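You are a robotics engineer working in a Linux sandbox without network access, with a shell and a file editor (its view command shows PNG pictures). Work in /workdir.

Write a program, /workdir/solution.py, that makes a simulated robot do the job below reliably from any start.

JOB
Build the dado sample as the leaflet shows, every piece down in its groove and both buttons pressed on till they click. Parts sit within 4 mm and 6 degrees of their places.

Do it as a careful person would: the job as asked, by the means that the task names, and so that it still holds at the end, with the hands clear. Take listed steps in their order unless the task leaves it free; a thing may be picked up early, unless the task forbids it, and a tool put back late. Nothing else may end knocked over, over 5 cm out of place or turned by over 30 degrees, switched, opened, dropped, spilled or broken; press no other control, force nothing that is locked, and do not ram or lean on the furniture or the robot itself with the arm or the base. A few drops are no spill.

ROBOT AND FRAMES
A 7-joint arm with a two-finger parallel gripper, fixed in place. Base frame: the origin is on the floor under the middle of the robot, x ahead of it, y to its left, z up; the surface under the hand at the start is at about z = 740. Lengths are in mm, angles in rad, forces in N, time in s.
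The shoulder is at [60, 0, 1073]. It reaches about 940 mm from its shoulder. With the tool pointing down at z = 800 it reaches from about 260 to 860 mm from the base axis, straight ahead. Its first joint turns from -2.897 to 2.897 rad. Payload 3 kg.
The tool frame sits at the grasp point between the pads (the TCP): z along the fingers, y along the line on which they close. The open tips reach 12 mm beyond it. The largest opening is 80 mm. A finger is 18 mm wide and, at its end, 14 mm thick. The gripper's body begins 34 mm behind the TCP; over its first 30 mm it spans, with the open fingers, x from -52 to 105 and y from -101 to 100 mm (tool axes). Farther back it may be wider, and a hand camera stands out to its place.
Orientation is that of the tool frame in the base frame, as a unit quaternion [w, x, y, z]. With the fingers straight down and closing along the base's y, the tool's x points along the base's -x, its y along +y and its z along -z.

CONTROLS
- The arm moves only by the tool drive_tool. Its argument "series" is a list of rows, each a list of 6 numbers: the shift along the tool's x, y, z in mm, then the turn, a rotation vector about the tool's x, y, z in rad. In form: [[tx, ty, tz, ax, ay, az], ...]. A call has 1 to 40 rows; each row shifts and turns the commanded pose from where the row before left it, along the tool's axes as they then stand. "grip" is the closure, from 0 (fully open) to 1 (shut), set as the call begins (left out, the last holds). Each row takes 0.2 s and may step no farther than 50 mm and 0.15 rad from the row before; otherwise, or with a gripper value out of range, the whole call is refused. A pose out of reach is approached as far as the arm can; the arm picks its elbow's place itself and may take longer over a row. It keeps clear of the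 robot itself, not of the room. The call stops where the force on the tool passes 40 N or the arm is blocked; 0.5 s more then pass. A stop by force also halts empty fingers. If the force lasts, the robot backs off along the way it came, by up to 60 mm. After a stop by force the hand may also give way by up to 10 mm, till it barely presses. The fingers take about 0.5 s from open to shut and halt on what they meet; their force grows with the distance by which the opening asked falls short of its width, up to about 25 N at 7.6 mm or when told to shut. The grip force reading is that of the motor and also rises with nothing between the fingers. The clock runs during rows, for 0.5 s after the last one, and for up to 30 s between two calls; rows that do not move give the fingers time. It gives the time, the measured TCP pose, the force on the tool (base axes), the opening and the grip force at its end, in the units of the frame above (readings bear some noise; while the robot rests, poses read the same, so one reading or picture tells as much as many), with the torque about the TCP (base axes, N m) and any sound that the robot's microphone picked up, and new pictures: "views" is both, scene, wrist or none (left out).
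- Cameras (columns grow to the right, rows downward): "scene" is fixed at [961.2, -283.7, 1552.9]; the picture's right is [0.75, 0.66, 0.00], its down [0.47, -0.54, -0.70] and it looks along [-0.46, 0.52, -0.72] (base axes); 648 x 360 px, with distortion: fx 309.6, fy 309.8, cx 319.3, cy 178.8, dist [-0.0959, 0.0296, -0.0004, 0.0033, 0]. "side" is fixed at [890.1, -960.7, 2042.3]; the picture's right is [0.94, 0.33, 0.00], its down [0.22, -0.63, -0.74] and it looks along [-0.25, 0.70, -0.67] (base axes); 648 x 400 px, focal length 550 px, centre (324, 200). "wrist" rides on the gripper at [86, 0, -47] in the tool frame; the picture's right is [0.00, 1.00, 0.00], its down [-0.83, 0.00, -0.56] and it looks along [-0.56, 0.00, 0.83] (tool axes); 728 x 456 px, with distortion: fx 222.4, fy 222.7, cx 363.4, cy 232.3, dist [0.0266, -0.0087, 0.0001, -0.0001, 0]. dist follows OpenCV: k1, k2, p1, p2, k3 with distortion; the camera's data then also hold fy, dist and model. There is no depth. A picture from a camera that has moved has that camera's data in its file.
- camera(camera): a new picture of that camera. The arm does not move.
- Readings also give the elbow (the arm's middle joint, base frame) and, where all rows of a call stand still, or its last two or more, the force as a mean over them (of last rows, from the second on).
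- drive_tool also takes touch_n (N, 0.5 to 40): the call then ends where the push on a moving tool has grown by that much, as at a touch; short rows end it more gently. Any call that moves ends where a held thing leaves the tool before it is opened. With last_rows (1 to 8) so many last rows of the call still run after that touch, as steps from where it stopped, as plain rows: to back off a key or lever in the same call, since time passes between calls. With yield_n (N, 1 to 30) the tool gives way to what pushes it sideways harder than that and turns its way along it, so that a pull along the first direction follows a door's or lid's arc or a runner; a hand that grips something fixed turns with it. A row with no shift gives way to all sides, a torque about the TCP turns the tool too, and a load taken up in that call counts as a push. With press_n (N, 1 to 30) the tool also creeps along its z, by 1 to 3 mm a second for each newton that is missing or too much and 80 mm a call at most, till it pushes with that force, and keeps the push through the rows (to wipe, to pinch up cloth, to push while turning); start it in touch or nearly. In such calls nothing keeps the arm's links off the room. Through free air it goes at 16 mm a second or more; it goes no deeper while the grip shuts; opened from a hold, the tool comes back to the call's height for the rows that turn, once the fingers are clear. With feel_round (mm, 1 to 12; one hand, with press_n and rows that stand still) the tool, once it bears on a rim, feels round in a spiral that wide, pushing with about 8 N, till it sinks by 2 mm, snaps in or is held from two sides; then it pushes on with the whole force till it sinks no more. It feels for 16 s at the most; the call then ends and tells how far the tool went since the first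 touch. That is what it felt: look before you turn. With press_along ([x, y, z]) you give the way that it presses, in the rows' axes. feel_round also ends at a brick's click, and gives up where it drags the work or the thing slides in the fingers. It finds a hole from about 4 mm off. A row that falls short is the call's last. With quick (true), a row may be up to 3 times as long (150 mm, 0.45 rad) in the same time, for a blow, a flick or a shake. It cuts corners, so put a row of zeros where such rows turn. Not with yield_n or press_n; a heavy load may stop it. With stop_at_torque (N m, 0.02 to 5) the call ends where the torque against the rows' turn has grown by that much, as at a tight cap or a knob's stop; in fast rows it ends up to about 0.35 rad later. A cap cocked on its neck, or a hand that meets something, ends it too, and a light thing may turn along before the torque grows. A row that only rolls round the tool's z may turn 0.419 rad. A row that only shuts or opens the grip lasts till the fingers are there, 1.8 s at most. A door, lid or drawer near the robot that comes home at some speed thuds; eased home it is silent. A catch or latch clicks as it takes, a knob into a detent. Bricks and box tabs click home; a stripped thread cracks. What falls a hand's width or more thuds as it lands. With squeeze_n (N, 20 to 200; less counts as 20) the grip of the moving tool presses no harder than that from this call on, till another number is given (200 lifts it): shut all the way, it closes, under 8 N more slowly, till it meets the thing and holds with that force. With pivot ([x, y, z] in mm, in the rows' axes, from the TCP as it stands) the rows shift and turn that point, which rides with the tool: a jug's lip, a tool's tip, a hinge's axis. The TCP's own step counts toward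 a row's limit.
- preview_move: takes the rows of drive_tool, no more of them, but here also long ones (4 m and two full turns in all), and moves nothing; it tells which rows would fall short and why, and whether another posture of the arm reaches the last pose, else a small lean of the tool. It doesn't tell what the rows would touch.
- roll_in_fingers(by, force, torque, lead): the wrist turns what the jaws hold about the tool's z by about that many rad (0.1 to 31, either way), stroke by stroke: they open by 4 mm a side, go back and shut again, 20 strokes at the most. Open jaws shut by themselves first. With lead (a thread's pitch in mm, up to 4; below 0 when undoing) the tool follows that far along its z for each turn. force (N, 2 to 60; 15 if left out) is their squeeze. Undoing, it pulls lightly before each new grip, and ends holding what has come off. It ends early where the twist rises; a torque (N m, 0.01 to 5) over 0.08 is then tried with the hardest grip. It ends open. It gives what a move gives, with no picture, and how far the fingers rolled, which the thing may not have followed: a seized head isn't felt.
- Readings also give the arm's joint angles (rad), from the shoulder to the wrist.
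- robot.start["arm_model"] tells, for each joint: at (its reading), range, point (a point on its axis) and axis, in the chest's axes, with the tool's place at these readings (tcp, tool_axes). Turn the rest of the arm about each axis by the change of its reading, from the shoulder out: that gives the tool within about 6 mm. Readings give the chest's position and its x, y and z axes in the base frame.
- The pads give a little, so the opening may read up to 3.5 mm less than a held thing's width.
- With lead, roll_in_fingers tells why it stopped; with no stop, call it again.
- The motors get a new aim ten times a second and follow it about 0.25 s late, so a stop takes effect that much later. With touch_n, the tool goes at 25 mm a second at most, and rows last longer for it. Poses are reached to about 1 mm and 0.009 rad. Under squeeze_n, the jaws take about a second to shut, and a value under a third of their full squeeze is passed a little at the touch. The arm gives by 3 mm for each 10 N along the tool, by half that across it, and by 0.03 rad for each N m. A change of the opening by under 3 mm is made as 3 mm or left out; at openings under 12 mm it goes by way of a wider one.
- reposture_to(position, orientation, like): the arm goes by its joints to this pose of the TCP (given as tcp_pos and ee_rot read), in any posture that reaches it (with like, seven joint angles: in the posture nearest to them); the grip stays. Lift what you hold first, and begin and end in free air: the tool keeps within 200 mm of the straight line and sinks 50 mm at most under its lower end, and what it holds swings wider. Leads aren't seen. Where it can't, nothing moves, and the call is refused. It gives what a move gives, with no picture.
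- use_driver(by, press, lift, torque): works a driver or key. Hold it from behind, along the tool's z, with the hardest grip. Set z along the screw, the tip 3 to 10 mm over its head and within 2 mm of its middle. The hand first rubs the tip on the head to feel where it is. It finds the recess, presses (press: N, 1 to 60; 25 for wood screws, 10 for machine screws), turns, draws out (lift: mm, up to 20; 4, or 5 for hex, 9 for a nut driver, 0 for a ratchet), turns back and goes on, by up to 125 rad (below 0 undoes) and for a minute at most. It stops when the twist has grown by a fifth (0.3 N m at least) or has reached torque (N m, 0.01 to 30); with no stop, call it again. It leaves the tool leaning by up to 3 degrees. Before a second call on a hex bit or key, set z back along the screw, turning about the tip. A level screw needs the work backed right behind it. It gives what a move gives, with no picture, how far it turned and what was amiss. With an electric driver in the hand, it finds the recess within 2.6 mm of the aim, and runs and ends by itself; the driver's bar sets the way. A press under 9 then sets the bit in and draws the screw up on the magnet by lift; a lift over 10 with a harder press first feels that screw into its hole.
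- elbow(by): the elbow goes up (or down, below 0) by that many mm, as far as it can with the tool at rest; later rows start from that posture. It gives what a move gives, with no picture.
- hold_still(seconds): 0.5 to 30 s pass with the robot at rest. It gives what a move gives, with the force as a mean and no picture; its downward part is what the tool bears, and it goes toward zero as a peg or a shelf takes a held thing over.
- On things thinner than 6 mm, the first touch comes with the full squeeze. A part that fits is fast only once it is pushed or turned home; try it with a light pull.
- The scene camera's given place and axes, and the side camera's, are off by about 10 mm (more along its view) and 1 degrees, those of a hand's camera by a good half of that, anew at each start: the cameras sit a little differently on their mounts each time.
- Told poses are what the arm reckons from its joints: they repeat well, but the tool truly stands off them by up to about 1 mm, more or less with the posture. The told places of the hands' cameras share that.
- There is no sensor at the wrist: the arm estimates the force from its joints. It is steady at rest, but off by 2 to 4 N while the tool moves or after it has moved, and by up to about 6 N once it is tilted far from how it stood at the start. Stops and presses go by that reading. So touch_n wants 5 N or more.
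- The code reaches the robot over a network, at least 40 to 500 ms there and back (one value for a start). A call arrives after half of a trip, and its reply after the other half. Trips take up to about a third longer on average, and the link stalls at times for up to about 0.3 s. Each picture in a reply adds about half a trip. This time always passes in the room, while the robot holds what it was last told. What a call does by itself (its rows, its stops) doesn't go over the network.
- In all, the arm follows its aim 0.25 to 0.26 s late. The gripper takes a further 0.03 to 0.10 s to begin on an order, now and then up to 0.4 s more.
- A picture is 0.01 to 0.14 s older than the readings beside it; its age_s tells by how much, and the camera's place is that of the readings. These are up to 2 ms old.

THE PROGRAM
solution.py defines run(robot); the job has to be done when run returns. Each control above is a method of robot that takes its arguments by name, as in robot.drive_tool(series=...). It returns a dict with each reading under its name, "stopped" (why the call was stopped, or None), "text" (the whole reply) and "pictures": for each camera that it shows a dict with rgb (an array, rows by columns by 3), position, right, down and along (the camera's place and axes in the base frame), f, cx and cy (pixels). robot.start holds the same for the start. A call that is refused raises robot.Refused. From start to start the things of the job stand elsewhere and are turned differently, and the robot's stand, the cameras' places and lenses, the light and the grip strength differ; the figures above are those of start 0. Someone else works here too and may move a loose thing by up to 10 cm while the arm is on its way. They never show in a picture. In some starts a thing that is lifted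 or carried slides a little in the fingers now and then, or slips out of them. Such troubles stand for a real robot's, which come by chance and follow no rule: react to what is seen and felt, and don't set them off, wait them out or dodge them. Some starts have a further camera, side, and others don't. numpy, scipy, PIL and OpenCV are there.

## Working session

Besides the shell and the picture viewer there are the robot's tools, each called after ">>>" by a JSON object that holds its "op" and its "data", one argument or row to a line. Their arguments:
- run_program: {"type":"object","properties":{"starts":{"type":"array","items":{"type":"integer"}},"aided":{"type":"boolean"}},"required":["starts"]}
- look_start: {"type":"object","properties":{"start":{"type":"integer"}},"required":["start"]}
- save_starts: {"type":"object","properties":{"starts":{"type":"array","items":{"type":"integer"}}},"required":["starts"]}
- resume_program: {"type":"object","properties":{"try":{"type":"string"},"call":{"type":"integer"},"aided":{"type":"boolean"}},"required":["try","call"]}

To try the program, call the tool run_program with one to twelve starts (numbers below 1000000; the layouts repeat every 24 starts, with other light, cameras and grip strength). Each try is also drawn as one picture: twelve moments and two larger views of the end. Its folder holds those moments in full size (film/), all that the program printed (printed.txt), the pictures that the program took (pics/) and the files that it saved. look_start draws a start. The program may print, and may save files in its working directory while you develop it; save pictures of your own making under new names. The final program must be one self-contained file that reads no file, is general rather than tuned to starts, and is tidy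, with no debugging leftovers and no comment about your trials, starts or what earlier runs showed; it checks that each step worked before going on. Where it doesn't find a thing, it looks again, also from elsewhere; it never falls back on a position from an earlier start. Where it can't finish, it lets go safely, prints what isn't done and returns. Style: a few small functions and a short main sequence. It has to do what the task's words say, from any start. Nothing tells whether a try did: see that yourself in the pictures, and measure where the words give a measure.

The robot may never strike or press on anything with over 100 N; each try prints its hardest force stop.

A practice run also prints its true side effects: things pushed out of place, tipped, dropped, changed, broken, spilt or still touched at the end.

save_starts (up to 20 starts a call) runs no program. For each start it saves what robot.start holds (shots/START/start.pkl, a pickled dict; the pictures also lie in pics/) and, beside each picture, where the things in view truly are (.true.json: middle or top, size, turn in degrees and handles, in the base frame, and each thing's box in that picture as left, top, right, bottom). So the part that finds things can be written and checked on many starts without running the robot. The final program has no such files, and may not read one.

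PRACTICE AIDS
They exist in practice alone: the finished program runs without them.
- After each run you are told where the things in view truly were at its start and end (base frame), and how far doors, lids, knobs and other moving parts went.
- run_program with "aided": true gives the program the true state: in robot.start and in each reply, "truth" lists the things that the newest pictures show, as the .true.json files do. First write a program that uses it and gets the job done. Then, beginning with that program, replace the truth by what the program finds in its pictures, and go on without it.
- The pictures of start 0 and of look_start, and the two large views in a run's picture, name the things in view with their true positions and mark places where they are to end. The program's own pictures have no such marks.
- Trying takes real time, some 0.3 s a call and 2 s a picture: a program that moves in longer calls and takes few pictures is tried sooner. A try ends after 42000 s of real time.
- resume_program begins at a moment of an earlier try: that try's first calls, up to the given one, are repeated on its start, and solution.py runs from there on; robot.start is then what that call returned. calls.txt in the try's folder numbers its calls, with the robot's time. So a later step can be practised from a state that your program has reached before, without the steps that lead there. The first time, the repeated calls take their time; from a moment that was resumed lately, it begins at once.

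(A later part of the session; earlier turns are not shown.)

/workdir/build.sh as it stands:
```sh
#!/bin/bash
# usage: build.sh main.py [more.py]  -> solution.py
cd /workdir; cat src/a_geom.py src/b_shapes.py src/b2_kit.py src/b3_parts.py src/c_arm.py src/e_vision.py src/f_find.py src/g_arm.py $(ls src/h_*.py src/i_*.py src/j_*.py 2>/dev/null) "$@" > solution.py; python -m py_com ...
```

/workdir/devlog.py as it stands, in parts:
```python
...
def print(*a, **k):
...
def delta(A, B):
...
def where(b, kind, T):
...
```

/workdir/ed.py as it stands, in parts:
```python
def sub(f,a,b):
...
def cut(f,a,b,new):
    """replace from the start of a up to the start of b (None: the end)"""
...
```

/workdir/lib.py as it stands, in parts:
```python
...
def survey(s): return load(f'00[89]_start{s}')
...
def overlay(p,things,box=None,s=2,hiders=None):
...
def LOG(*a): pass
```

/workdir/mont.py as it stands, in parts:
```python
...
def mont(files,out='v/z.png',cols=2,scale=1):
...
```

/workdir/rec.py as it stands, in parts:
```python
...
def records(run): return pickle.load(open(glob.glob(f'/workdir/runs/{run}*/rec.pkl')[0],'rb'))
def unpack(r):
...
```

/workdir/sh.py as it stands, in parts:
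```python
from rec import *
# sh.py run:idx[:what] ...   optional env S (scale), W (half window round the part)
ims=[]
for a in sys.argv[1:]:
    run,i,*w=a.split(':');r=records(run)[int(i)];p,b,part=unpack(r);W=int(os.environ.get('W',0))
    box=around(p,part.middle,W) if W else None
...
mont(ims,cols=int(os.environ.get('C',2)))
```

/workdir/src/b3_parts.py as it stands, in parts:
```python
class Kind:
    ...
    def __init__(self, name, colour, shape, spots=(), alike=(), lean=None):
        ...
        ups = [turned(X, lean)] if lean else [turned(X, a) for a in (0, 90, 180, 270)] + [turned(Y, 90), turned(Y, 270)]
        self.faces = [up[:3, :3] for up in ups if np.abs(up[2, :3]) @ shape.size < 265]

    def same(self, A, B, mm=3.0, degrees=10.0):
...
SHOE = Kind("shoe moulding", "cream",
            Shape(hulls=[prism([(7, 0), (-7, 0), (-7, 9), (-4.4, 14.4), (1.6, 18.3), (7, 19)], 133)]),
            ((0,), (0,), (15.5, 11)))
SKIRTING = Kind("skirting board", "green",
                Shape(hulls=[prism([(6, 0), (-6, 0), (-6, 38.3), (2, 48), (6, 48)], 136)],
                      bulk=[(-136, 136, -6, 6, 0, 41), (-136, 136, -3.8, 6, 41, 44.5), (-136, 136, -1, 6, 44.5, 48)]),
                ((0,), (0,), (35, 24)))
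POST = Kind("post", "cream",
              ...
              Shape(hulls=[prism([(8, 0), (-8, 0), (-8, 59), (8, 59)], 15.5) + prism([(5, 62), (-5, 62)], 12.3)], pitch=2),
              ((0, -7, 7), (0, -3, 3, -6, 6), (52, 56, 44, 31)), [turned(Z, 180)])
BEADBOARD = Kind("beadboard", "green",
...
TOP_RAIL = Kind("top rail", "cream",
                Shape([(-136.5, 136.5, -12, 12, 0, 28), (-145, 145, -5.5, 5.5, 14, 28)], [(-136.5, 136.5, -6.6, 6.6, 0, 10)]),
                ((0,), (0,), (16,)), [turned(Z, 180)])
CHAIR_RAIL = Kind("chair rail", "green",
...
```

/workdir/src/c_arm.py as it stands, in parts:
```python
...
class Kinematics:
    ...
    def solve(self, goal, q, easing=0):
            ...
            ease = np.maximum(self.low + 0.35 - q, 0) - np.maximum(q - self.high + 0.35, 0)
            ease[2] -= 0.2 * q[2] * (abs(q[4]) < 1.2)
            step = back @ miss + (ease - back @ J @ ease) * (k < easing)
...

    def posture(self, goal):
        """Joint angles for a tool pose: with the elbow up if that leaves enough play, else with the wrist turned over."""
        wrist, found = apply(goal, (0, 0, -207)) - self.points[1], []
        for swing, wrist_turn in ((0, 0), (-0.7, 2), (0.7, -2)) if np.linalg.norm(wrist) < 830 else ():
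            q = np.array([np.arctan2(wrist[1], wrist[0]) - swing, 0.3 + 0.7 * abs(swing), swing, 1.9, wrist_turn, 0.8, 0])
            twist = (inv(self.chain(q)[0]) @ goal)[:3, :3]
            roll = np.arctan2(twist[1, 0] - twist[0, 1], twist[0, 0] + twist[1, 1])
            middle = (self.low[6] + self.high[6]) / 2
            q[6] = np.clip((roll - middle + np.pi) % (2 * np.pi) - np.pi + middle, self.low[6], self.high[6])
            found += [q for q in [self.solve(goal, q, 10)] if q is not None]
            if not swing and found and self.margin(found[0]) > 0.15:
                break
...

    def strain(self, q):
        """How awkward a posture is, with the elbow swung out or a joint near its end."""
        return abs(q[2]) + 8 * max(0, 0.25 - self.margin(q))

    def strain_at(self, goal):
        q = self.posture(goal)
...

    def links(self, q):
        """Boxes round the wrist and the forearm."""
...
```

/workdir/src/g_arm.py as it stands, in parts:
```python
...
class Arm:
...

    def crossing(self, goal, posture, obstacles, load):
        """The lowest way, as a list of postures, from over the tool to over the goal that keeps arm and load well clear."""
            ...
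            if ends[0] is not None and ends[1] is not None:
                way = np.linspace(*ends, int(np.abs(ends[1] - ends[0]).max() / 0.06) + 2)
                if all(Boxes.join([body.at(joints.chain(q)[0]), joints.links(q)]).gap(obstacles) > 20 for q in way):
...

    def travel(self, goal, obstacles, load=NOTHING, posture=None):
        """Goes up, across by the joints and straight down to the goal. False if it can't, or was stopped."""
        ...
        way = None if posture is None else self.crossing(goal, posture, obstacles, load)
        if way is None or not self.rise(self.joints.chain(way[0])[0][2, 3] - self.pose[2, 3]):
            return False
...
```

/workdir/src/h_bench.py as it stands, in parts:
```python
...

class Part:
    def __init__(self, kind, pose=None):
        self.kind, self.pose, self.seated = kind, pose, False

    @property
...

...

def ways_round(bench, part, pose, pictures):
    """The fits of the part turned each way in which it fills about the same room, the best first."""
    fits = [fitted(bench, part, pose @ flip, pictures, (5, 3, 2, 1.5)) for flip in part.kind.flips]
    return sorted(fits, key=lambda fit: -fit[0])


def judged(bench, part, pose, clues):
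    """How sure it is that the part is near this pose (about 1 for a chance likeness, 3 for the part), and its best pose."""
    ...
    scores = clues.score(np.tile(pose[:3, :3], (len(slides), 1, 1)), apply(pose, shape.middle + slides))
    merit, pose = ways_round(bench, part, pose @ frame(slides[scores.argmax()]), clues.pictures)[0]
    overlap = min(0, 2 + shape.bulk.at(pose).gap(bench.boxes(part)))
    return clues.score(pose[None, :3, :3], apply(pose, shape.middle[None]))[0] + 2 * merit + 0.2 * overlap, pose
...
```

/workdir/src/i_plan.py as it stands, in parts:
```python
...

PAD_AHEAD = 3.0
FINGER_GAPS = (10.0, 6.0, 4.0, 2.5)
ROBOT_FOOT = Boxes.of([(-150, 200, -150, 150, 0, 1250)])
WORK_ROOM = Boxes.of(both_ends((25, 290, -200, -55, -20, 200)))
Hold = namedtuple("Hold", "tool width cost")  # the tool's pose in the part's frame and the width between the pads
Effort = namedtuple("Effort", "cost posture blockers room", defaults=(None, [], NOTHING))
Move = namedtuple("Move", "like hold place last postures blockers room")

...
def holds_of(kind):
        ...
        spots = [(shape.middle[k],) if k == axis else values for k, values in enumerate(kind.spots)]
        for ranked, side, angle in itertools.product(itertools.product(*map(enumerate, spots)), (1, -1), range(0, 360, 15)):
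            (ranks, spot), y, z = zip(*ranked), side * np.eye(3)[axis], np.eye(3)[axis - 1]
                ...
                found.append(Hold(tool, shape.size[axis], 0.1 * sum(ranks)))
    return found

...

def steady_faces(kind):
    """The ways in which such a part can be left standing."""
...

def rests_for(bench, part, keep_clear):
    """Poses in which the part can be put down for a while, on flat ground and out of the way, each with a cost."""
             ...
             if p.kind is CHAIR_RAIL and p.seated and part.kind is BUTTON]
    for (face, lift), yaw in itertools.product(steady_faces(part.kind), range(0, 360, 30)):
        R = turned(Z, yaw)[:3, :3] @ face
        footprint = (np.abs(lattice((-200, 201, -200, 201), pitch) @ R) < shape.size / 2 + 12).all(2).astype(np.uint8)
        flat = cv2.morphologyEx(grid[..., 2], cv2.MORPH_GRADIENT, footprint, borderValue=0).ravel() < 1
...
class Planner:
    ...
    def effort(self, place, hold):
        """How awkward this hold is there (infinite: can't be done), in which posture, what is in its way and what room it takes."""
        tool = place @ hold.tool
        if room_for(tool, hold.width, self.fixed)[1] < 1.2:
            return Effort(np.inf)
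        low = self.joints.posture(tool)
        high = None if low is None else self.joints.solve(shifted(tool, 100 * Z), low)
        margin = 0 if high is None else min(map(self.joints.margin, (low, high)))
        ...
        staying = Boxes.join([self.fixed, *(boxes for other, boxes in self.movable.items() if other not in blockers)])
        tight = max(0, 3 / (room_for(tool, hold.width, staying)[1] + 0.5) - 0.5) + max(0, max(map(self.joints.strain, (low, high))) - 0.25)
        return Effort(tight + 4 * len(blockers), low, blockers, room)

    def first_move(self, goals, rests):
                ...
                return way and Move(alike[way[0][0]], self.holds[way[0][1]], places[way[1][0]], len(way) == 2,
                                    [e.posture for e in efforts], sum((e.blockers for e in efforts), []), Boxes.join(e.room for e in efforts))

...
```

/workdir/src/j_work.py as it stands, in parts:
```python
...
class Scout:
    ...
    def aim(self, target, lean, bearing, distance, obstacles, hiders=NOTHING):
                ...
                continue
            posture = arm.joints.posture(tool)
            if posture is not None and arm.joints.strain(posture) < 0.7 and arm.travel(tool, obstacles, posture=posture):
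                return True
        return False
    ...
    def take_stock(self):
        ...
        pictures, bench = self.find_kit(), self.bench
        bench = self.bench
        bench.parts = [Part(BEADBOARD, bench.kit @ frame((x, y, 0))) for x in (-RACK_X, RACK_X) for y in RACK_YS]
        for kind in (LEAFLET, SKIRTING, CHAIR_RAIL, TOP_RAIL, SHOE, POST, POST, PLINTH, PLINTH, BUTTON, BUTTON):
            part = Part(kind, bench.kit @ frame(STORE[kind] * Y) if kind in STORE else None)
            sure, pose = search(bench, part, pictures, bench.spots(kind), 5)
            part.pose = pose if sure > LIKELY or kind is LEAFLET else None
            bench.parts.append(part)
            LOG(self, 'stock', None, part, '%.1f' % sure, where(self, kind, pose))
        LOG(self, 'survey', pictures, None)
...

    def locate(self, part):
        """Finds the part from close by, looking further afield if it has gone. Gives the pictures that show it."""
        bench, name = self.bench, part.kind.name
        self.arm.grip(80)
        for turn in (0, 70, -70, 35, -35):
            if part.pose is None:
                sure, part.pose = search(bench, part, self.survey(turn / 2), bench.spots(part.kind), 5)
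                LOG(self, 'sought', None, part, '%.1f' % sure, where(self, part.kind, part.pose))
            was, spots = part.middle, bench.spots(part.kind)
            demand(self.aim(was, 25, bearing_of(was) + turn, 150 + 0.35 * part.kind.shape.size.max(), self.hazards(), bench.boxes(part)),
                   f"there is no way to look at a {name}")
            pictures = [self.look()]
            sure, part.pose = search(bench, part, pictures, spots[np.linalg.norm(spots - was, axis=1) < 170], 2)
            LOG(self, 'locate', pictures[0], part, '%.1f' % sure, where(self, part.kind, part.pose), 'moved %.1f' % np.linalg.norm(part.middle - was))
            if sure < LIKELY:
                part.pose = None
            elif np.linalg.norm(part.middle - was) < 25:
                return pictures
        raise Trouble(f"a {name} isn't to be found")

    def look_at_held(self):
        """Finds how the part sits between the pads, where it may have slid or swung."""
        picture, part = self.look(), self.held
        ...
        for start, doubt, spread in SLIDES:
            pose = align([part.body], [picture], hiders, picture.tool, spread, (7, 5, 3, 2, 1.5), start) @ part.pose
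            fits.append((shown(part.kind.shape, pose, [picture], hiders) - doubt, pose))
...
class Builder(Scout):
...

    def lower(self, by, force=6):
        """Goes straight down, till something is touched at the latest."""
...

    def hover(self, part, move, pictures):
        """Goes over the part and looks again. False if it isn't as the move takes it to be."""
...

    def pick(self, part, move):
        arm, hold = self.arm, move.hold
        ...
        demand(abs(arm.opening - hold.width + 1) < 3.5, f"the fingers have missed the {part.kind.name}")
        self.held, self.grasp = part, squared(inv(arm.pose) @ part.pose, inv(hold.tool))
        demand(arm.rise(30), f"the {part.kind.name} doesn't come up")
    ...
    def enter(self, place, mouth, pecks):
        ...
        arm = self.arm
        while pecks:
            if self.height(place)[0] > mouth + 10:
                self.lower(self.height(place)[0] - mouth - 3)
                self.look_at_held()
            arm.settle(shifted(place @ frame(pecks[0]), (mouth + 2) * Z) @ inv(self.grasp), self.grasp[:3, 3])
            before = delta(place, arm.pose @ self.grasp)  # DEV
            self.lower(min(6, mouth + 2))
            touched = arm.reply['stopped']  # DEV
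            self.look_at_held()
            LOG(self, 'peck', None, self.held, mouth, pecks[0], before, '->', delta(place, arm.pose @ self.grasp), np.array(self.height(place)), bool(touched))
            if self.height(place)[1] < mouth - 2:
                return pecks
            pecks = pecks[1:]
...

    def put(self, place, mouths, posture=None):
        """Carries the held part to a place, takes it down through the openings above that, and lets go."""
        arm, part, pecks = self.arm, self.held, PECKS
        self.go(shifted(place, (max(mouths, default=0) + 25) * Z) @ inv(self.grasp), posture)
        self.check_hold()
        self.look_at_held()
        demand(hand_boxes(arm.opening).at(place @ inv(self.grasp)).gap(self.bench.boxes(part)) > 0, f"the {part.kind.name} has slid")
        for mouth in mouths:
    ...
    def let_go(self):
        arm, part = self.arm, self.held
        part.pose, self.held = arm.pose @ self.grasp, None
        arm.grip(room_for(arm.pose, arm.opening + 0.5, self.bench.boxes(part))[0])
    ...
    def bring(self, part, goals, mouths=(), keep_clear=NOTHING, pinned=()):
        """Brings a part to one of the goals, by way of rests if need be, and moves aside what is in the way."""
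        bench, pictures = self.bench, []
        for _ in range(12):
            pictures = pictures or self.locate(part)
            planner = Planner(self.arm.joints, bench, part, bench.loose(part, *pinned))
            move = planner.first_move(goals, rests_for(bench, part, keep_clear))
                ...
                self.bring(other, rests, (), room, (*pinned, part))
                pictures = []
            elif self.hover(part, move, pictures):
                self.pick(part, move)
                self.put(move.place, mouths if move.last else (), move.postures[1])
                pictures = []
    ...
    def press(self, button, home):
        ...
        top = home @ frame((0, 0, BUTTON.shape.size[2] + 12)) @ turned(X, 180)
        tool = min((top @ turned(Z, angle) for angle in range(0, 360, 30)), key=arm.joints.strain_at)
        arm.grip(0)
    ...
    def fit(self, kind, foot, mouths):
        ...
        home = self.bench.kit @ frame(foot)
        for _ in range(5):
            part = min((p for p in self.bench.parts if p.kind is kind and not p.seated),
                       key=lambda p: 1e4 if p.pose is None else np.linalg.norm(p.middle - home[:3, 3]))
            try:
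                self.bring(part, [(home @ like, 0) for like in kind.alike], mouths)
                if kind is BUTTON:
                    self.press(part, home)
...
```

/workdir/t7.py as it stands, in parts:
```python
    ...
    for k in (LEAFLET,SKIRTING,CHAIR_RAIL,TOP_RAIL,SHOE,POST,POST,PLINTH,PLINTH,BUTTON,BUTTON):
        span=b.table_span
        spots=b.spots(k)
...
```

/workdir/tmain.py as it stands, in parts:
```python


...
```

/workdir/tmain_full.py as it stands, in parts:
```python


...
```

```bash
cd /workdir; export OMP_NUM_THREADS=1; cp tmain_full.py tmain.py; python - <<'EOF'
from ed import *
cut('c_arm.py','    def posture(','    def strain(','''    def posture(self, goal):
        """Joint angles, with the elbow up, for a tool pose; None if it is out of reach."""
        wrist = apply(goal, (0, 0, -207)) - self.points[1]
        q = np.array([np.arctan2(wrist[1], wrist[0]), 0.3, 0, 1.9, 0, 0.8, 0])
        twist = (inv(self.chain(q)[0]) @ goal)[:3, :3]
        roll = np.arctan2(twist[1, 0] - twist[0, 1], twist[0, 0] + twist[1, 1])
        middle = (self.low[6] + self.high[6]) / 2
        q[6] = np.clip((roll - middle + np.pi) % (2 * np.pi) - np.pi + middle, self.low[6], self.high[6])
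        return self.solve(goal, q, 10) if np.linalg.norm(wrist) < 830 else None

''')
cut('c_arm.py','    def strain(','    def links(','''    def strain(self, q):
        """How awkward a posture is, with the elbow swung out or a joint near its end; infinite if it won't do."""
        return np.inf if q is None or self.margin(q) < 0.08 else abs(q[2]) + 8 * max(0, 0.25 - self.margin(q))

''')
sub('c_arm.py',"0.2 * q[2] * (abs(q[4]) < 1.2)","0.2 * q[2]")
cut('g_arm.py','    def crossing(','                way = np.linspace','''    def crossing(self, goal, obstacles, load):
        """The lowest way, as a list of postures, from over the tool to over the goal that keeps arm and load well clear."""
        joints, body = self.joints, Boxes.join([hand_boxes(self.opening), load])
        for height in np.arange(min(self.pose[2, 3], goal[2, 3]), TABLE_Z + 560, 20):
            ends = [joints.posture(shifted(T, max(0, height - T[2, 3]) * Z)) for T in (self.pose, goal)]
            if ends[0] is not None and ends[1] is not None:
''')
cut('g_arm.py','    def travel(','        if way is None or','''    def travel(self, goal, obstacles, load=NOTHING):
        """Goes up, across by the joints and straight down to the goal. False if it can't, or was stopped."""
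        way = self.crossing(goal, obstacles, load)
''')
sub('i_plan.py','"cost posture blockers room", defaults=(None, [], NOTHING))','"cost blockers room", defaults=([], NOTHING))')
sub('i_plan.py','last postures blockers','last blockers')
sub('i_plan.py','[e.posture for e in efforts], ','')
sub('i_plan.py','tight + 4 * len(blockers), low, blockers','tight + max(0, strain - 0.25) + 4 * len(blockers), blockers')
sub('i_plan.py',' + max(0, max(map(self.joints.strain, (low, high))) - 0.25)','')
sub('i_plan.py',"in which posture, what is in its way and what room it takes","the loose parts in its way, and the room it takes")
cut('i_plan.py','        high = None if low','            return Effort(np.inf)\n        room','''        strain = np.inf if low is None else max(map(self.joints.strain, (low, self.joints.posture(shifted(tool, 120 * Z)))))
        if strain > 2 or self.joints.links(low).gap(self.fixed) < 10:
''')
cut('i_plan.py','        for ranked, side, angle','    return found','''        for ranked, side, quarter, angle in itertools.product(itertools.product(*map(enumerate, spots)), (1, -1), range(4), LEANS):
            (ranks, spot), y, z = zip(*ranked), side * np.eye(3)[axis], np.eye(3)[axis - 1]
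            tool = frame(spot, np.c_[np.cross(y, z), y, z]) @ turned(Y, 90 * quarter + angle) @ frame(-PAD_AHEAD * Z)
            end_in_sight = abs(spot[0]) < 20 or min(spot[0] * tool[0, [0, 2]]) > -1
            if end_in_sight and PALM.at(tool).gap(shape.bulk) > 2.5:
                found.append(Hold(tool, shape.size[axis], 0.1 * sum(ranks)))
''')
sub('i_plan.py','PAD_AHEAD = 3.0\n','PAD_AHEAD = 3.0\nLEANS = (0, 10, 20, 35, 45, 55, 70, 80)\n')
cut('i_plan.py','def steady_faces','def rests_for','')
sub('i_plan.py','''    for (face, lift), yaw in itertools.product(steady_faces(part.kind), range(0, 360, 30)):
        R = turned(Z, yaw)[:3, :3] @ face
''','''    for face, yaw in itertools.product(part.kind.faces, range(0, 360, 30)):
        R, lift = turned(Z, yaw)[:3, :3] @ face, np.abs(face[2]) @ shape.size / 2
''')
sub('b3_parts.py','''        self.faces = [up[:3, :3] for up in ups if np.abs(up[2, :3]) @ shape.size < 265]
''','''        self.faces = [up[:3, :3] for up in ups if lean or self.round or self.steady(up[:3, :3])]

    def steady(self, R):
        """Whether the part stays standing when it is put down turned like this."""
        corners = (self.shape.corners - self.shape.middle) @ R.T
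        foot = corners[corners[:, 2] < corners[:, 2].min() + 0.1, :2]
        return min(*foot.max(0), *-foot.min(0)) > max(3.5, corners[:, 2].max() / 12)
''')
sub('b3_parts.py','''(7, 19)], 133)]),
            ((0,), (0,), (15.5, 11)))''','''(7, 19)], 133)], pitch=1.5),
            ((52, -52), (0,), (15.5, 11)))''')
sub('b3_parts.py','''(6, 48)], 136)],
''','''(6, 48)], 136)], pitch=1.5,
''')
sub('b3_parts.py','((0,), (0,), (35, 24))','((55, -55), (0,), (33, 24))')
sub('b3_parts.py','''[(-136.5, 136.5, -6.6, 6.6, 0, 10)]),
                ((0,), (0,), (16,))''','''[(-136.5, 136.5, -6.6, 6.6, 0, 10)],
                      pitch=2),
                ((55, -55), (0,), (17, 21))''')
sub('b3_parts.py','(0, -3, 3, -6, 6), (52, 56, 44, 31)','(0, -4, 4, -7.5, 7.5), (52, 56, 44, 31)')
sub('h_bench.py','''        self.kind, self.pose, self.seated = kind, pose, False
''','''        self.kind, self.pose, self.seated, self.pictures, self.checked = kind, pose, False, [], False
''')
sub('h_bench.py','class Part:\n','''class Part:
    """A part with its pose, the pictures that show it there, and whether these were taken from close by."""

''')
cut('h_bench.py','def ways_round','def judged','''def ways_round(bench, part, pose, pictures):
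    """The best of the fits of the part turned each way in which it fills about the same room; upright, if in doubt."""
    fits = [fitted(bench, part, pose @ flip, pictures, (5, 3, 2, 1.5)) for flip in part.kind.flips]
    return max(fits, key=lambda fit: fit[0] * (1.1 if fit[1][2, 2] > 0.9 else 1))


''')
sub('h_bench.py','clues.pictures)[0]\n    overlap','clues.pictures)\n    overlap')
sub('j_work.py','''            posture = arm.joints.posture(tool)
            if posture is not None and arm.joints.strain(posture) < 0.7 and arm.travel(tool, obstacles, posture=posture):
''','''            if arm.joints.strain(arm.joints.posture(tool)) < 0.7 and arm.travel(tool, obstacles):
''')
sub('j_work.py','''            bench.parts.append(part)
''','''            part.pictures = pictures
            bench.parts.append(part)
''')
cut('j_work.py','    def locate(','    def look_at_held','''    def locate(self, part):
        """Finds the part from close by and from three sides, looking further afield if it has gone."""
        bench, distance = self.bench, 150 + 0.35 * part.kind.shape.size.max()
        self.arm.grip(80)
        for turn in (0, 25, -25, 40):
            if part.pose is None:
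                sure, part.pose = search(bench, part, self.survey(turn), bench.spots(part.kind), 5)
                LOG(self, 'sought', None, part, '%.1f' % sure, where(self, part.kind, part.pose))
            was, spots = part.middle, bench.spots(part.kind)
            part.pictures = [self.look() for side in (-70, 0, 70)
                             if self.aim(was, 25, bearing_of(was) + side + turn, distance, self.hazards(), bench.boxes(part))]
            demand(part.pictures, f"there is no way to look at the {part.kind.name}")
            sure, part.pose = search(bench, part, part.pictures, spots[np.linalg.norm(spots - was, axis=1) < 170], 3)
            LOG(self, 'locate', part.pictures, part, '%.1f' % sure, where(self, part.kind, part.pose), 'moved %.1f' % np.linalg.norm(part.middle - was))
            if sure < LIKELY:
                part.pose = None
            elif np.linalg.norm(part.middle - was) < 40:
                part.checked = True
                return
        raise Trouble(f"a {part.kind.name} isn't to be found")

''')
sub('j_work.py','spread, (7, 5, 3, 2, 1.5), start)','spread, (12, 8, 5, 3, 2, 1.5), start)')
cut('j_work.py','    def go(','    def lower(','''    def go(self, tool):
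        load = self.held.kind.shape.bulk.at(self.grasp) if self.held else NOTHING
        demand(self.arm.travel(tool, self.hazards(), load), self.arm.reply["stopped"] or "there is no way for the arm")

''')
cut('j_work.py','    def hover(','    def pick(','''    def hover(self, part, move):
        """Goes over the part and looks again. False if it isn't as the move takes it to be."""
        planned, tool = part.pose, part.pose @ move.like @ move.hold.tool
        self.go(shifted(tool, self.clearance(part, tool) * Z))
        picture = self.look()
        merit, pose = fitted(self.bench, part, planned, [*part.pictures, picture], (6, 4, 3, 2, 1.5))
        near = shown(part.kind.shape, pose, [picture], self.bench.boxes(part))
        LOG(self, 'hover', picture, part, '%.2f %.2f' % (merit, near), delta(planned, pose))
        if near < 0.25 and not part.checked:
            self.locate(part)
            return False
        part.pose, part.pictures = pose, [*part.pictures, picture]
        return part.kind.same(pose, planned, 5)

''')
sub('j_work.py',"        self.held, self.grasp = part, squared(","        part.pictures = []\n        self.held, self.grasp = part, squared(")
cut('j_work.py','        while pecks:','            LOG(self, \'peck\'','''        while pecks:
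            if self.height(place)[0] > mouth + 6:
                self.lower(self.height(place)[0] - mouth - 4)
            arm.drive([shifted(arm.pose, max(0, mouth + 3 - self.height(place)[0]) * Z)])
            self.look_at_held()
            arm.settle(shifted(place @ frame(pecks[0]), (mouth + 2) * Z) @ inv(self.grasp), self.grasp[:3, 3])
            before = delta(place, arm.pose @ self.grasp)  # DEV
            self.lower(min(6.5, mouth + 2))
            touched = arm.reply['stopped']  # DEV
            if self.held.kind.shape.size[0] > 100:
                self.look_at_held()
''')
sub('j_work.py','def put(self, place, mouths, posture=None)','def put(self, place, mouths)')
sub('j_work.py','@ inv(self.grasp), posture)','@ inv(self.grasp))')
sub('j_work.py','.gap(self.bench.boxes(part)) > 0, f','.gap(self.bench.boxes(part)) > -2.5, f')
sub('j_work.py','part.pose, self.held = arm.pose @ self.grasp, None','part.pose, part.checked, self.held = arm.pose @ self.grasp, False, None')
cut('j_work.py','        bench, pictures = self.bench, []','            planner = ','''        bench = self.bench
        if part.pose is None or part.kind.shape.size.max() < 100 and not part.checked:
            self.locate(part)
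        for _ in range(12):
''')
cut('j_work.py','''                pictures = []
            elif self.hover''','                if move.last','''            elif self.hover(part, move):
                self.pick(part, move)
                self.put(move.place, mouths if move.last else ())
''')
sub('j_work.py','key=arm.joints.strain_at)','key=lambda T: arm.joints.strain(arm.joints.posture(T)))')
sub('j_work.py','''        for _ in range(5):
            part = min(''','''        for attempt in range(5):
            part = min(''')
sub('j_work.py','''            try:
                self.bring(part, [(home''','''            try:
                if attempt:
                    self.locate(part)
                self.bring(part, [(home''')
EOF
python - <<'EOF'
from lib import *
for k in (SHOE,SKIRTING,POST,PLINTH,BEADBOARD,TOP_RAIL,CHAIR_RAIL,BUTTON): print(k.name,len(holds_of(k)),len(k.shape.points),[f[2].round().astype(int).tolist() for f in k.faces])
EOF
./build.sh devlog.py tmain.py
```

```text
shoe moulding 38 290 [[0, 0, 1], [0, -1, 0]]
skirting board 28 330 [[0, 0, 1], [0, 1, 0], [0, -1, 0]]
post 708 996 [[0, 0, 1], [0, 1, 0], [0, -1, 0], [-1, 0, 0], [1, 0, 0]]
plinth block 1608 250 [[0, 0, 1], [0, 1, 0], [0, 0, -1], [0, -1, 0], [-1, 0, 0], [1, 0, 0]]
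beadboard 748 538 [[0, 0, 1], [0, 1, 0], [0, 0, -1], [0, -1, 0], [1, 0, 0]]
top rail 36 456 [[0, 0, 1], [0, 1, 0], [0, 0, -1], [0, -1, 0]]
chair rail 78 352 [[0, 0, 1], [0, 0, -1], [0, -1, 0]]
button 192 256 [[0, 0, 1], [0, 1, 0], [0, 0, -1], [0, -1, 0], [-1, 0, 0], [1, 0, 0]]
```

>>> {"op": "run_program", "data": {
  "starts": [0,2,3,4]
}}

```text
start 0: the program ran to its end; ended at 245 s after 170 calls; force stops 0; side effects: none; picture: runs/019_start0/film.png
truly, at the start (base frame, mm): beadboard middle [251.0, 414.0, 813.0], turned -45.0 degrees; beadboard middle [294.0, 456.0, 813.0], turned -45.0 degrees; beadboard middle [336.0, 498.0, 813.0], turned -45.0 degrees; beadboard middle [378.0, 541.0, 813.0], turned -45.0 degrees; fluted post middle [381.0, 647.0, 841.0], turned 50.0 degrees; plinth block middle [209.0, 475.0, 783.0], turned 130.0 degrees; beadboard middle [626.0, 39.0, 813.0], turned -45.0 degrees; beadboard middle [668.0, 81.0, 813.0], turned -45.0 degrees; beadboard middle [711.0, 124.0, 813.0], turned -45.0 degrees; beadboard middle [753.0, 166.0, 813.0], turned -45.0 degrees; fluted post middle [792.0, 270.0, 829.0], turned 122.0 degrees; plinth block middle [845.0, 173.0, 783.0], turned 131.0 degrees; skirting board middle [515.0, 303.0, 776.0], turned -45.0 degrees; shoe moulding middle [484.0, 271.0, 761.0], turned -45.0 degrees; grooved top rail middle [450.0, 237.0, 766.0], turned -45.0 degrees; chair rail middle [408.0, 196.0, 761.0], turned -45.0 degrees
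truly, at the end (base frame, mm): beadboard middle [251.0, 414.0, 813.0], turned -45.0 degrees; beadboard middle [294.0, 456.0, 813.0], turned -45.0 degrees; beadboard middle [336.0, 498.0, 813.0], turned -45.0 degrees; beadboard middle [378.0, 541.0, 813.0], turned -45.0 degrees; fluted post middle [381.0, 647.0, 841.0], turned 50.0 degrees; plinth block middle [209.0, 475.0, 783.0], turned 130.0 degrees; beadboard middle [626.0, 39.0, 813.0], turned -45.0 degrees; beadboard middle [668.0, 81.0, 813.0], turned -45.0 degrees; beadboard middle [711.0, 124.0, 813.0], turned -45.0 degrees; beadboard middle [753.0, 166.0, 813.0], turned -45.0 degrees; fluted post middle [792.0, 270.0, 829.0], turned 122.0 degrees; plinth block middle [845.0, 173.0, 783.0], turned 131.0 degrees; skirting board middle [515.0, 303.0, 776.0], turned -45.0 degrees; shoe moulding middle [555.0, 344.0, 786.0], turned -45.0 degrees; grooved top rail middle [450.0, 237.0, 766.0], turned -45.0 degrees; chair rail middle [408.0, 196.0, 761.0], turned -45.0 degrees
Trying again: there is no way to take the skirting board
Trying again: there is no way to take the skirting board
Trying again: there is no way to take the skirting board
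Trying again: there is no way to take the skirting board
Trying again: there is no way to take the skirting board
RESULT failed at 1 skirting board

start 2: the program ran to its end; ended at 264 s after 180 calls; force stops 0; side effects: none; picture: runs/019_start2/film.png
truly, at the start (base frame, mm): beadboard middle [216.0, 449.0, 813.0], turned -45.0 degrees; beadboard middle [258.0, 491.0, 813.0], turned -45.0 degrees; beadboard middle [301.0, 534.0, 813.0], turned -45.0 degrees; beadboard middle [343.0, 576.0, 813.0], turned -45.0 degrees; fluted post middle [291.0, 727.0, 841.0], turned 168.0 degrees; plinth block middle [150.0, 519.0, 783.0], turned -43.0 degrees; beadboard middle [590.0, 74.0, 813.0], turned -45.0 degrees; beadboard middle [633.0, 117.0, 813.0], turned -45.0 degrees; beadboard middle [675.0, 159.0, 813.0], turned -45.0 degrees; beadboard middle [718.0, 202.0, 813.0], turned -45.0 degrees; fluted post middle [871.0, 133.0, 841.0], turned -128.0 degrees; plinth block middle [655.0, -47.0, 783.0], turned 105.0 degrees; skirting board middle [479.0, 338.0, 776.0], turned -45.0 degrees; shoe moulding middle [448.0, 307.0, 761.0], turned -45.0 degrees; grooved top rail middle [414.0, 273.0, 766.0], turned -45.0 degrees; chair rail middle [373.0, 231.0, 761.0], turned -45.0 degrees
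truly, at the end (base frame, mm): beadboard middle [216.0, 449.0, 813.0], turned -45.0 degrees; beadboard middle [258.0, 491.0, 813.0], turned -45.0 degrees; beadboard middle [301.0, 534.0, 813.0], turned -45.0 degrees; beadboard middle [343.0, 576.0, 813.0], turned -45.0 degrees; fluted post middle [291.0, 727.0, 841.0], turned 168.0 degrees; plinth block middle [150.0, 519.0, 783.0], turned -43.0 degrees; beadboard middle [590.0, 74.0, 813.0], turned -45.0 degrees; beadboard middle [633.0, 117.0, 813.0], turned -45.0 degrees; beadboard middle [675.0, 159.0, 813.0], turned -45.0 degrees; beadboard middle [718.0, 202.0, 813.0], turned -45.0 degrees; fluted post middle [871.0, 133.0, 841.0], turned -128.0 degrees; plinth block middle [655.0, -47.0, 783.0], turned 105.0 degrees; skirting board middle [479.0, 338.0, 776.0], turned -45.0 degrees; shoe moulding middle [521.0, 379.0, 786.0], turned -45.0 degrees; grooved top rail middle [414.0, 273.0, 766.0], turned -45.0 degrees; chair rail middle [373.0, 231.0, 761.0], turned -45.0 degrees
Trying again: there is no way to take the skirting board
Trying again: there is no way to take the skirting board
Trying again: there is no way to take the skirting board
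Trying again: there is no way to take the skirting board
Trying again: there is no way to take the skirting board
RESULT failed at 1 skirting board

start 3: the program ran to its end; ended at 303 s after 176 calls; force stops 0; side effects: none; picture: runs/019_start3/film.png
truly, at the start (base frame, mm): beadboard middle [216.0, 449.0, 813.0], turned -45.0 degrees; beadboard middle [258.0, 491.0, 813.0], turned -45.0 degrees; beadboard middle [301.0, 534.0, 813.0], turned -45.0 degrees; beadboard middle [343.0, 576.0, 813.0], turned -45.0 degrees; fluted post middle [151.0, 504.0, 841.0], turned 94.0 degrees; plinth block middle [402.0, 624.0, 783.0], turned -144.0 degrees; beadboard middle [590.0, 74.0, 813.0], turned -45.0 degrees; beadboard middle [633.0, 117.0, 813.0], turned -45.0 degrees; beadboard middle [675.0, 159.0, 813.0], turned -45.0 degrees; beadboard middle [718.0, 202.0, 813.0], turned -45.0 degrees; fluted post middle [791.0, 200.0, 841.0], turned 27.0 degrees; plinth block middle [584.0, 173.0, 783.0], turned 33.0 degrees; skirting board middle [479.0, 338.0, 776.0], turned -45.0 degrees; shoe moulding middle [448.0, 307.0, 761.0], turned -45.0 degrees; grooved top rail middle [414.0, 273.0, 766.0], turned -45.0 degrees; chair rail middle [373.0, 231.0, 761.0], turned -45.0 degrees
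truly, at the end (base frame, mm): beadboard middle [216.0, 449.0, 813.0], turned -45.0 degrees; beadboard middle [258.0, 491.0, 813.0], turned -45.0 degrees; beadboard middle [301.0, 534.0, 813.0], turned -45.0 degrees; beadboard middle [343.0, 576.0, 813.0], turned -45.0 degrees; fluted post middle [151.0, 504.0, 841.0], turned 94.0 degrees; plinth block middle [402.0, 624.0, 783.0], turned -144.0 degrees; beadboard middle [590.0, 74.0, 813.0], turned -45.0 degrees; beadboard middle [633.0, 117.0, 813.0], turned -45.0 degrees; beadboard middle [675.0, 159.0, 813.0], turned -45.0 degrees; beadboard middle [718.0, 202.0, 813.0], turned -45.0 degrees; fluted post middle [791.0, 200.0, 841.0], turned 27.0 degrees; plinth block middle [584.0, 173.0, 783.0], turned 33.0 degrees; skirting board middle [479.0, 338.0, 776.0], turned -45.0 degrees; shoe moulding middle [521.0, 378.0, 786.0], turned -45.0 degrees; grooved top rail middle [414.0, 273.0, 766.0], turned -45.0 degrees; chair rail middle [373.0, 231.0, 761.0], turned -45.0 degrees
Trying again: there is no way to take the skirting board
Trying again: there is no way to take the skirting board
Trying again: there is no way to take the skirting board
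Trying again: there is no way to take the skirting board
Trying again: there is no way to take the skirting board
RESULT failed at 1 skirting board

start 4: the program ran to its end; ended at 249 s after 165 calls; force stops 0; side effects: none; picture: runs/019_start4/film.png
truly, at the start (base frame, mm): beadboard middle [357.0, 449.0, 813.0], turned -45.0 degrees; beadboard middle [400.0, 491.0, 813.0], turned -45.0 degrees; beadboard middle [442.0, 534.0, 813.0], turned -45.0 degrees; beadboard middle [484.0, 576.0, 813.0], turned -45.0 degrees; fluted post middle [250.0, 737.0, 758.0], turned -47.0 degrees; plinth block middle [310.0, 507.0, 783.0], turned 56.0 degrees; beadboard middle [732.0, 74.0, 813.0], turned -45.0 degrees; beadboard middle [774.0, 117.0, 813.0], turned -45.0 degrees; beadboard middle [817.0, 159.0, 813.0], turned -45.0 degrees; beadboard middle [859.0, 202.0, 813.0], turned -45.0 degrees; fluted post middle [753.0, 207.0, 841.0], turned 82.0 degrees; plinth block middle [725.0, 144.0, 783.0], turned 13.0 degrees; skirting board middle [621.0, 338.0, 776.0], turned -45.0 degrees; shoe moulding middle [590.0, 307.0, 761.0], turned -45.0 degrees; grooved top rail middle [556.0, 273.0, 766.0], turned -45.0 degrees; chair rail middle [514.0, 231.0, 761.0], turned -45.0 degrees
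truly, at the end (base frame, mm): beadboard middle [357.0, 449.0, 813.0], turned -45.0 degrees; beadboard middle [400.0, 491.0, 813.0], turned -45.0 degrees; beadboard middle [442.0, 534.0, 813.0], turned -45.0 degrees; beadboard middle [484.0, 576.0, 813.0], turned -45.0 degrees; fluted post middle [250.0, 737.0, 758.0], turned -47.0 degrees; plinth block middle [310.0, 507.0, 783.0], turned 56.0 degrees; beadboard middle [732.0, 74.0, 813.0], turned -45.0 degrees; beadboard middle [774.0, 117.0, 813.0], turned -45.0 degrees; beadboard middle [817.0, 159.0, 813.0], turned -45.0 degrees; beadboard middle [859.0, 202.0, 813.0], turned -45.0 degrees; fluted post middle [753.0, 207.0, 841.0], turned 82.0 degrees; plinth block middle [725.0, 144.0, 783.0], turned 14.0 degrees; skirting board middle [621.0, 338.0, 776.0], turned -45.0 degrees; shoe moulding middle [662.0, 380.0, 786.0], turned -45.0 degrees; grooved top rail middle [556.0, 273.0, 766.0], turned -45.0 degrees; chair rail middle [514.0, 231.0, 761.0], turned -45.0 degrees
Trying again: there is no way to take the skirting board
Trying again: there is no way to take the skirting board
Trying again: there is no way to take the skirting board
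Trying again: there is no way to take the skirting board
Trying again: there is no way to take the skirting board
RESULT failed at 1 skirting board
```

```bash
cd /workdir; export OMP_NUM_THREADS=1; sed -i 's/((55, -55), (0,), (33, 24))/((55, -55), (0,), (35, 24))/' src/b3_parts.py; for s in 0 2 3 4; do echo == $s; grep shoe runs/019_start$s/log.txt | cut -c10-150; done; python sh.py 019_start0:9 019_start3:9
```

```text
== 0
    stock shoe  2.7 @(-0,-136,10) tilt 0 yaw -0
    plan shoe  lean 0/0 gap 1.5/1.5 at [52.  0. 18.] w14 @(-0,-33,34) tilt 0 yaw 0
 #7 hover shoe  0.57 0.07 [-0.0 -0.1 -0.0|-0 -0 0]
 #10 locate shoe  2.3 @(-0,-136,10) tilt 0 yaw -0 moved 0.3
    plan shoe  lean 0/0 gap 1.6/1.5 at [52.  0. 18.] w14 @(-0,-33,34) tilt 0 yaw 0
 #11 hover shoe  0.37 0.23 [-0.6 -0.3 0.0|-0 -0 -4]
    down shoe  [-1.0 -0.6 0.3|3 -3 -5] None 19.0
    grip shoe  [-1.0 -0.6 0.2|3 -3 -3] 13.3 24.7
 #12 held shoe  0.38/0.40 [-1.4 -0.2 1.3|0 -1 -2]
 #13 held shoe  0.53/0.53 [0.0 -0.0 -0.0|0 1 -0]
 #14 held shoe  0.54/0.54 [-0.0 -0.1 -0.4|-0 1 1]
    peck shoe  5 (0, 0, 0) [-0.1 0.0 6.4|0 -3 -1] -> [-0.3 0.9 0.7|3 -3 -2] [0.3 1.1] False
    floor shoe  [-0.4 0.9 0.8|1 -2 -2] [0.5 1. ] True [-0.3, -0.5, 2.8]
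 #15 after shoe  0.65 [-0.4 -0.3 0.8|2 -1 -1]
== 2
    stock shoe  2.2 @(-0,-136,10) tilt 0 yaw 0
    plan shoe  lean 0/0 gap 1.1/1.5 at [52.  0. 18.] w14 @(0,-33,34) tilt 0 yaw -0
 #7 hover shoe  0.53 0.18 [-0.1 -0.3 -0.1|-0 0 -1]
 #10 locate shoe  2.1 @(-0,-136,10) tilt 0 yaw 0 moved 0.5
    plan shoe  lean 0/0 gap 1.4/1.5 at [52.  0. 18.] w14 @(0,-33,34) tilt 0 yaw -0
 #11 hover shoe  0.45 0.26 [0.1 -0.2 0.0|-0 0 -1]
    down shoe  [-0.2 -0.2 0.1|-1 -4 -0] None 19.5
    grip shoe  [-0.2 -0.0 -0.2|-1 -4 -0] 13.0 29.6
 #12 held shoe  0.37/0.37 [-0.4 -0.2 0.2|0 -1 -2]
 #13 held shoe  0.41/0.41 [0.0 -0.0 0.1|0 -0 -1]
 #14 held shoe  0.41/0.41 [-0.1 -0.0 -0.0|-0 -0 1]
    peck shoe  5 (0, 0, 0) [-0.2 -0.1 7.0|-1 1 -3] -> [-0.2 -0.4 4.9|-1 0 -2] [4.9 5. ] True
 #15 held shoe  0.40/0.40 [0.0 -0.0 0.0|0 -1 1]
 #16 held shoe  0.37/0.37 [0.0 -0.0 -0.2|-0 2 0]
    peck shoe  5 (0.0, 0.5, 0) [0.2 0.7 7.2|-1 -0 -1] -> [0.2 1.3 -0.2|-2 2 -1] [-0.5  0. ] False
    floor shoe  [0.2 1.3 -0.3|-2 2 -1] [-0.6 -0.1] True [0.0, 2.4, 2.3]
 #17 after shoe  0.61 [0.0 -0.1 -0.2|-2 1 -1]
== 3
    stock shoe  2.5 @(-0,-136,10) tilt 0 yaw 0
    plan shoe  lean 0/0 gap 1.4/1.5 at [52.  0. 18.] w14 @(-0,-33,34) tilt 0 yaw -0
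 #7 hover shoe  0.51 0.14 [0.0 -0.3 -0.0|0 0 -1]
 #10 locate shoe  2.3 @(-0,-136,10) tilt 0 yaw 0 moved 0.1
    plan shoe  lean 0/0 gap 1.4/1.5 at [52.  0. 18.] w14 @(-0,-33,34) tilt 0 yaw -0
 #11 hover shoe  0.39 0.14 [-0.1 -0.3 0.0|-0 -0 -1]
    down shoe  [-0.1 -0.3 -0.4|-1 1 -2] None 19.0
    grip shoe  [-0.2 -0.3 -0.7|-1 1 0] 13.0 30.8
 #12 held shoe  0.36/0.37 [0.9 -0.2 0.8|0 3 -3]
 #13 held shoe  0.45/0.45 [-0.1 -0.0 0.0|-0 -5 0]
 #14 held shoe  0.39/0.39 [0.2 -0.1 -0.2|-0 1 0]
    peck shoe  5 (0, 0, 0) [0.0 0.2 7.0|-2 -1 -1] -> [-0.5 0.7 1.4|1 6 -1] [0.6 2.2] False
    floor shoe  [-0.5 0.7 1.1|1 6 -1] [0.3 1.9] True [-0.4, 0.0, 1.0]
 #15 after shoe  0.57 [-0.2 -0.1 1.1|-0 0 -1]
== 4
    stock shoe  2.5 @(-0,-136,10) tilt 0 yaw -0
    plan shoe  lean 0/0 gap 1.3/1.5 at [52.  0. 18.] w14 @(-0,-33,34) tilt 0 yaw 0
 #7 hover shoe  0.52 0.09 [0.0 -0.2 -0.0|-0 -0 -0]
 #10 locate shoe  2.4 @(1,-136,10) tilt 0 yaw 0 moved 1.0
    plan shoe  lean 0/0 gap 1.6/1.5 at [52.  0. 18.] w14 @(-0,-33,34) tilt 0 yaw 0
 #11 hover shoe  0.44 0.20 [-0.0 -0.2 0.0|0 0 -1]
    down shoe  [-0.2 -0.5 -1.1|-1 1 -4] None 19.0
    grip shoe  [-0.3 -0.3 -1.1|-1 1 -1] 13.0 30.2
 #12 held shoe  0.49/0.49 [0.2 -0.1 0.6|1 -0 -1]
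 #13 held shoe  0.51/0.51 [0.0 -0.0 0.1|0 -0 -0]
 #14 held shoe  0.51/0.51 [-0.0 -0.0 -0.1|-0 1 2]
    peck shoe  5 (0, 0, 0) [-0.2 0.1 6.8|-2 -1 -4] -> [-0.2 0.3 0.6|-2 -1 -3] [0.4 0.7] False
    floor shoe  [-0.2 0.3 0.4|-2 -1 -3] [0.2 0.5] True [-0.7, 1.2, 2.0]
 #15 after shoe  0.62 [-0.3 0.0 0.5|-2 1 -2]
```

View /workdir/v/z.png

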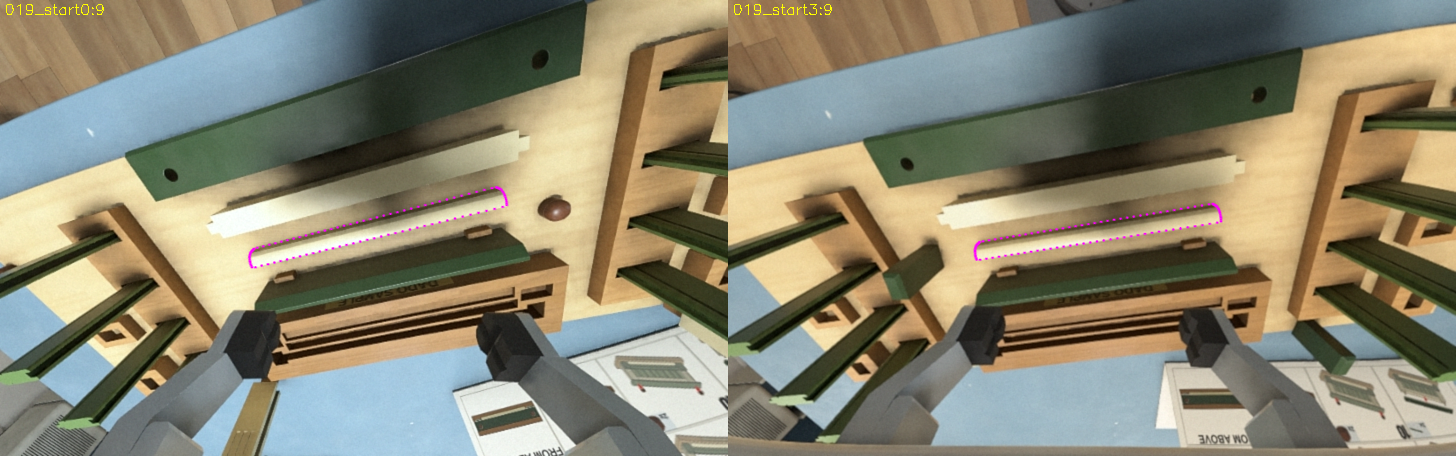

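```bash
cd /workdir; export OMP_NUM_THREADS=1; sed -i 's/span=b.table_span/pass/' t7.py; cp -r cache cache_old; (python t7.py $(seq 0 23) > t7.out 2>&1 &) ; cat > t1.py <<'EOF'
from rec import *
ims=[]
for run,i in (('019_start0',13),('019_start2',13),('019_start4',13)):
    p,b,part=unpack(records(run)[i])
    ims.append(overlay(p,[part.body],(280,0,450,150),3,NOTHING))
mont(ims,cols=3)
EOF
python t1.py; ./build.sh devlog.py tmain.py
```

```text
(no output)
```

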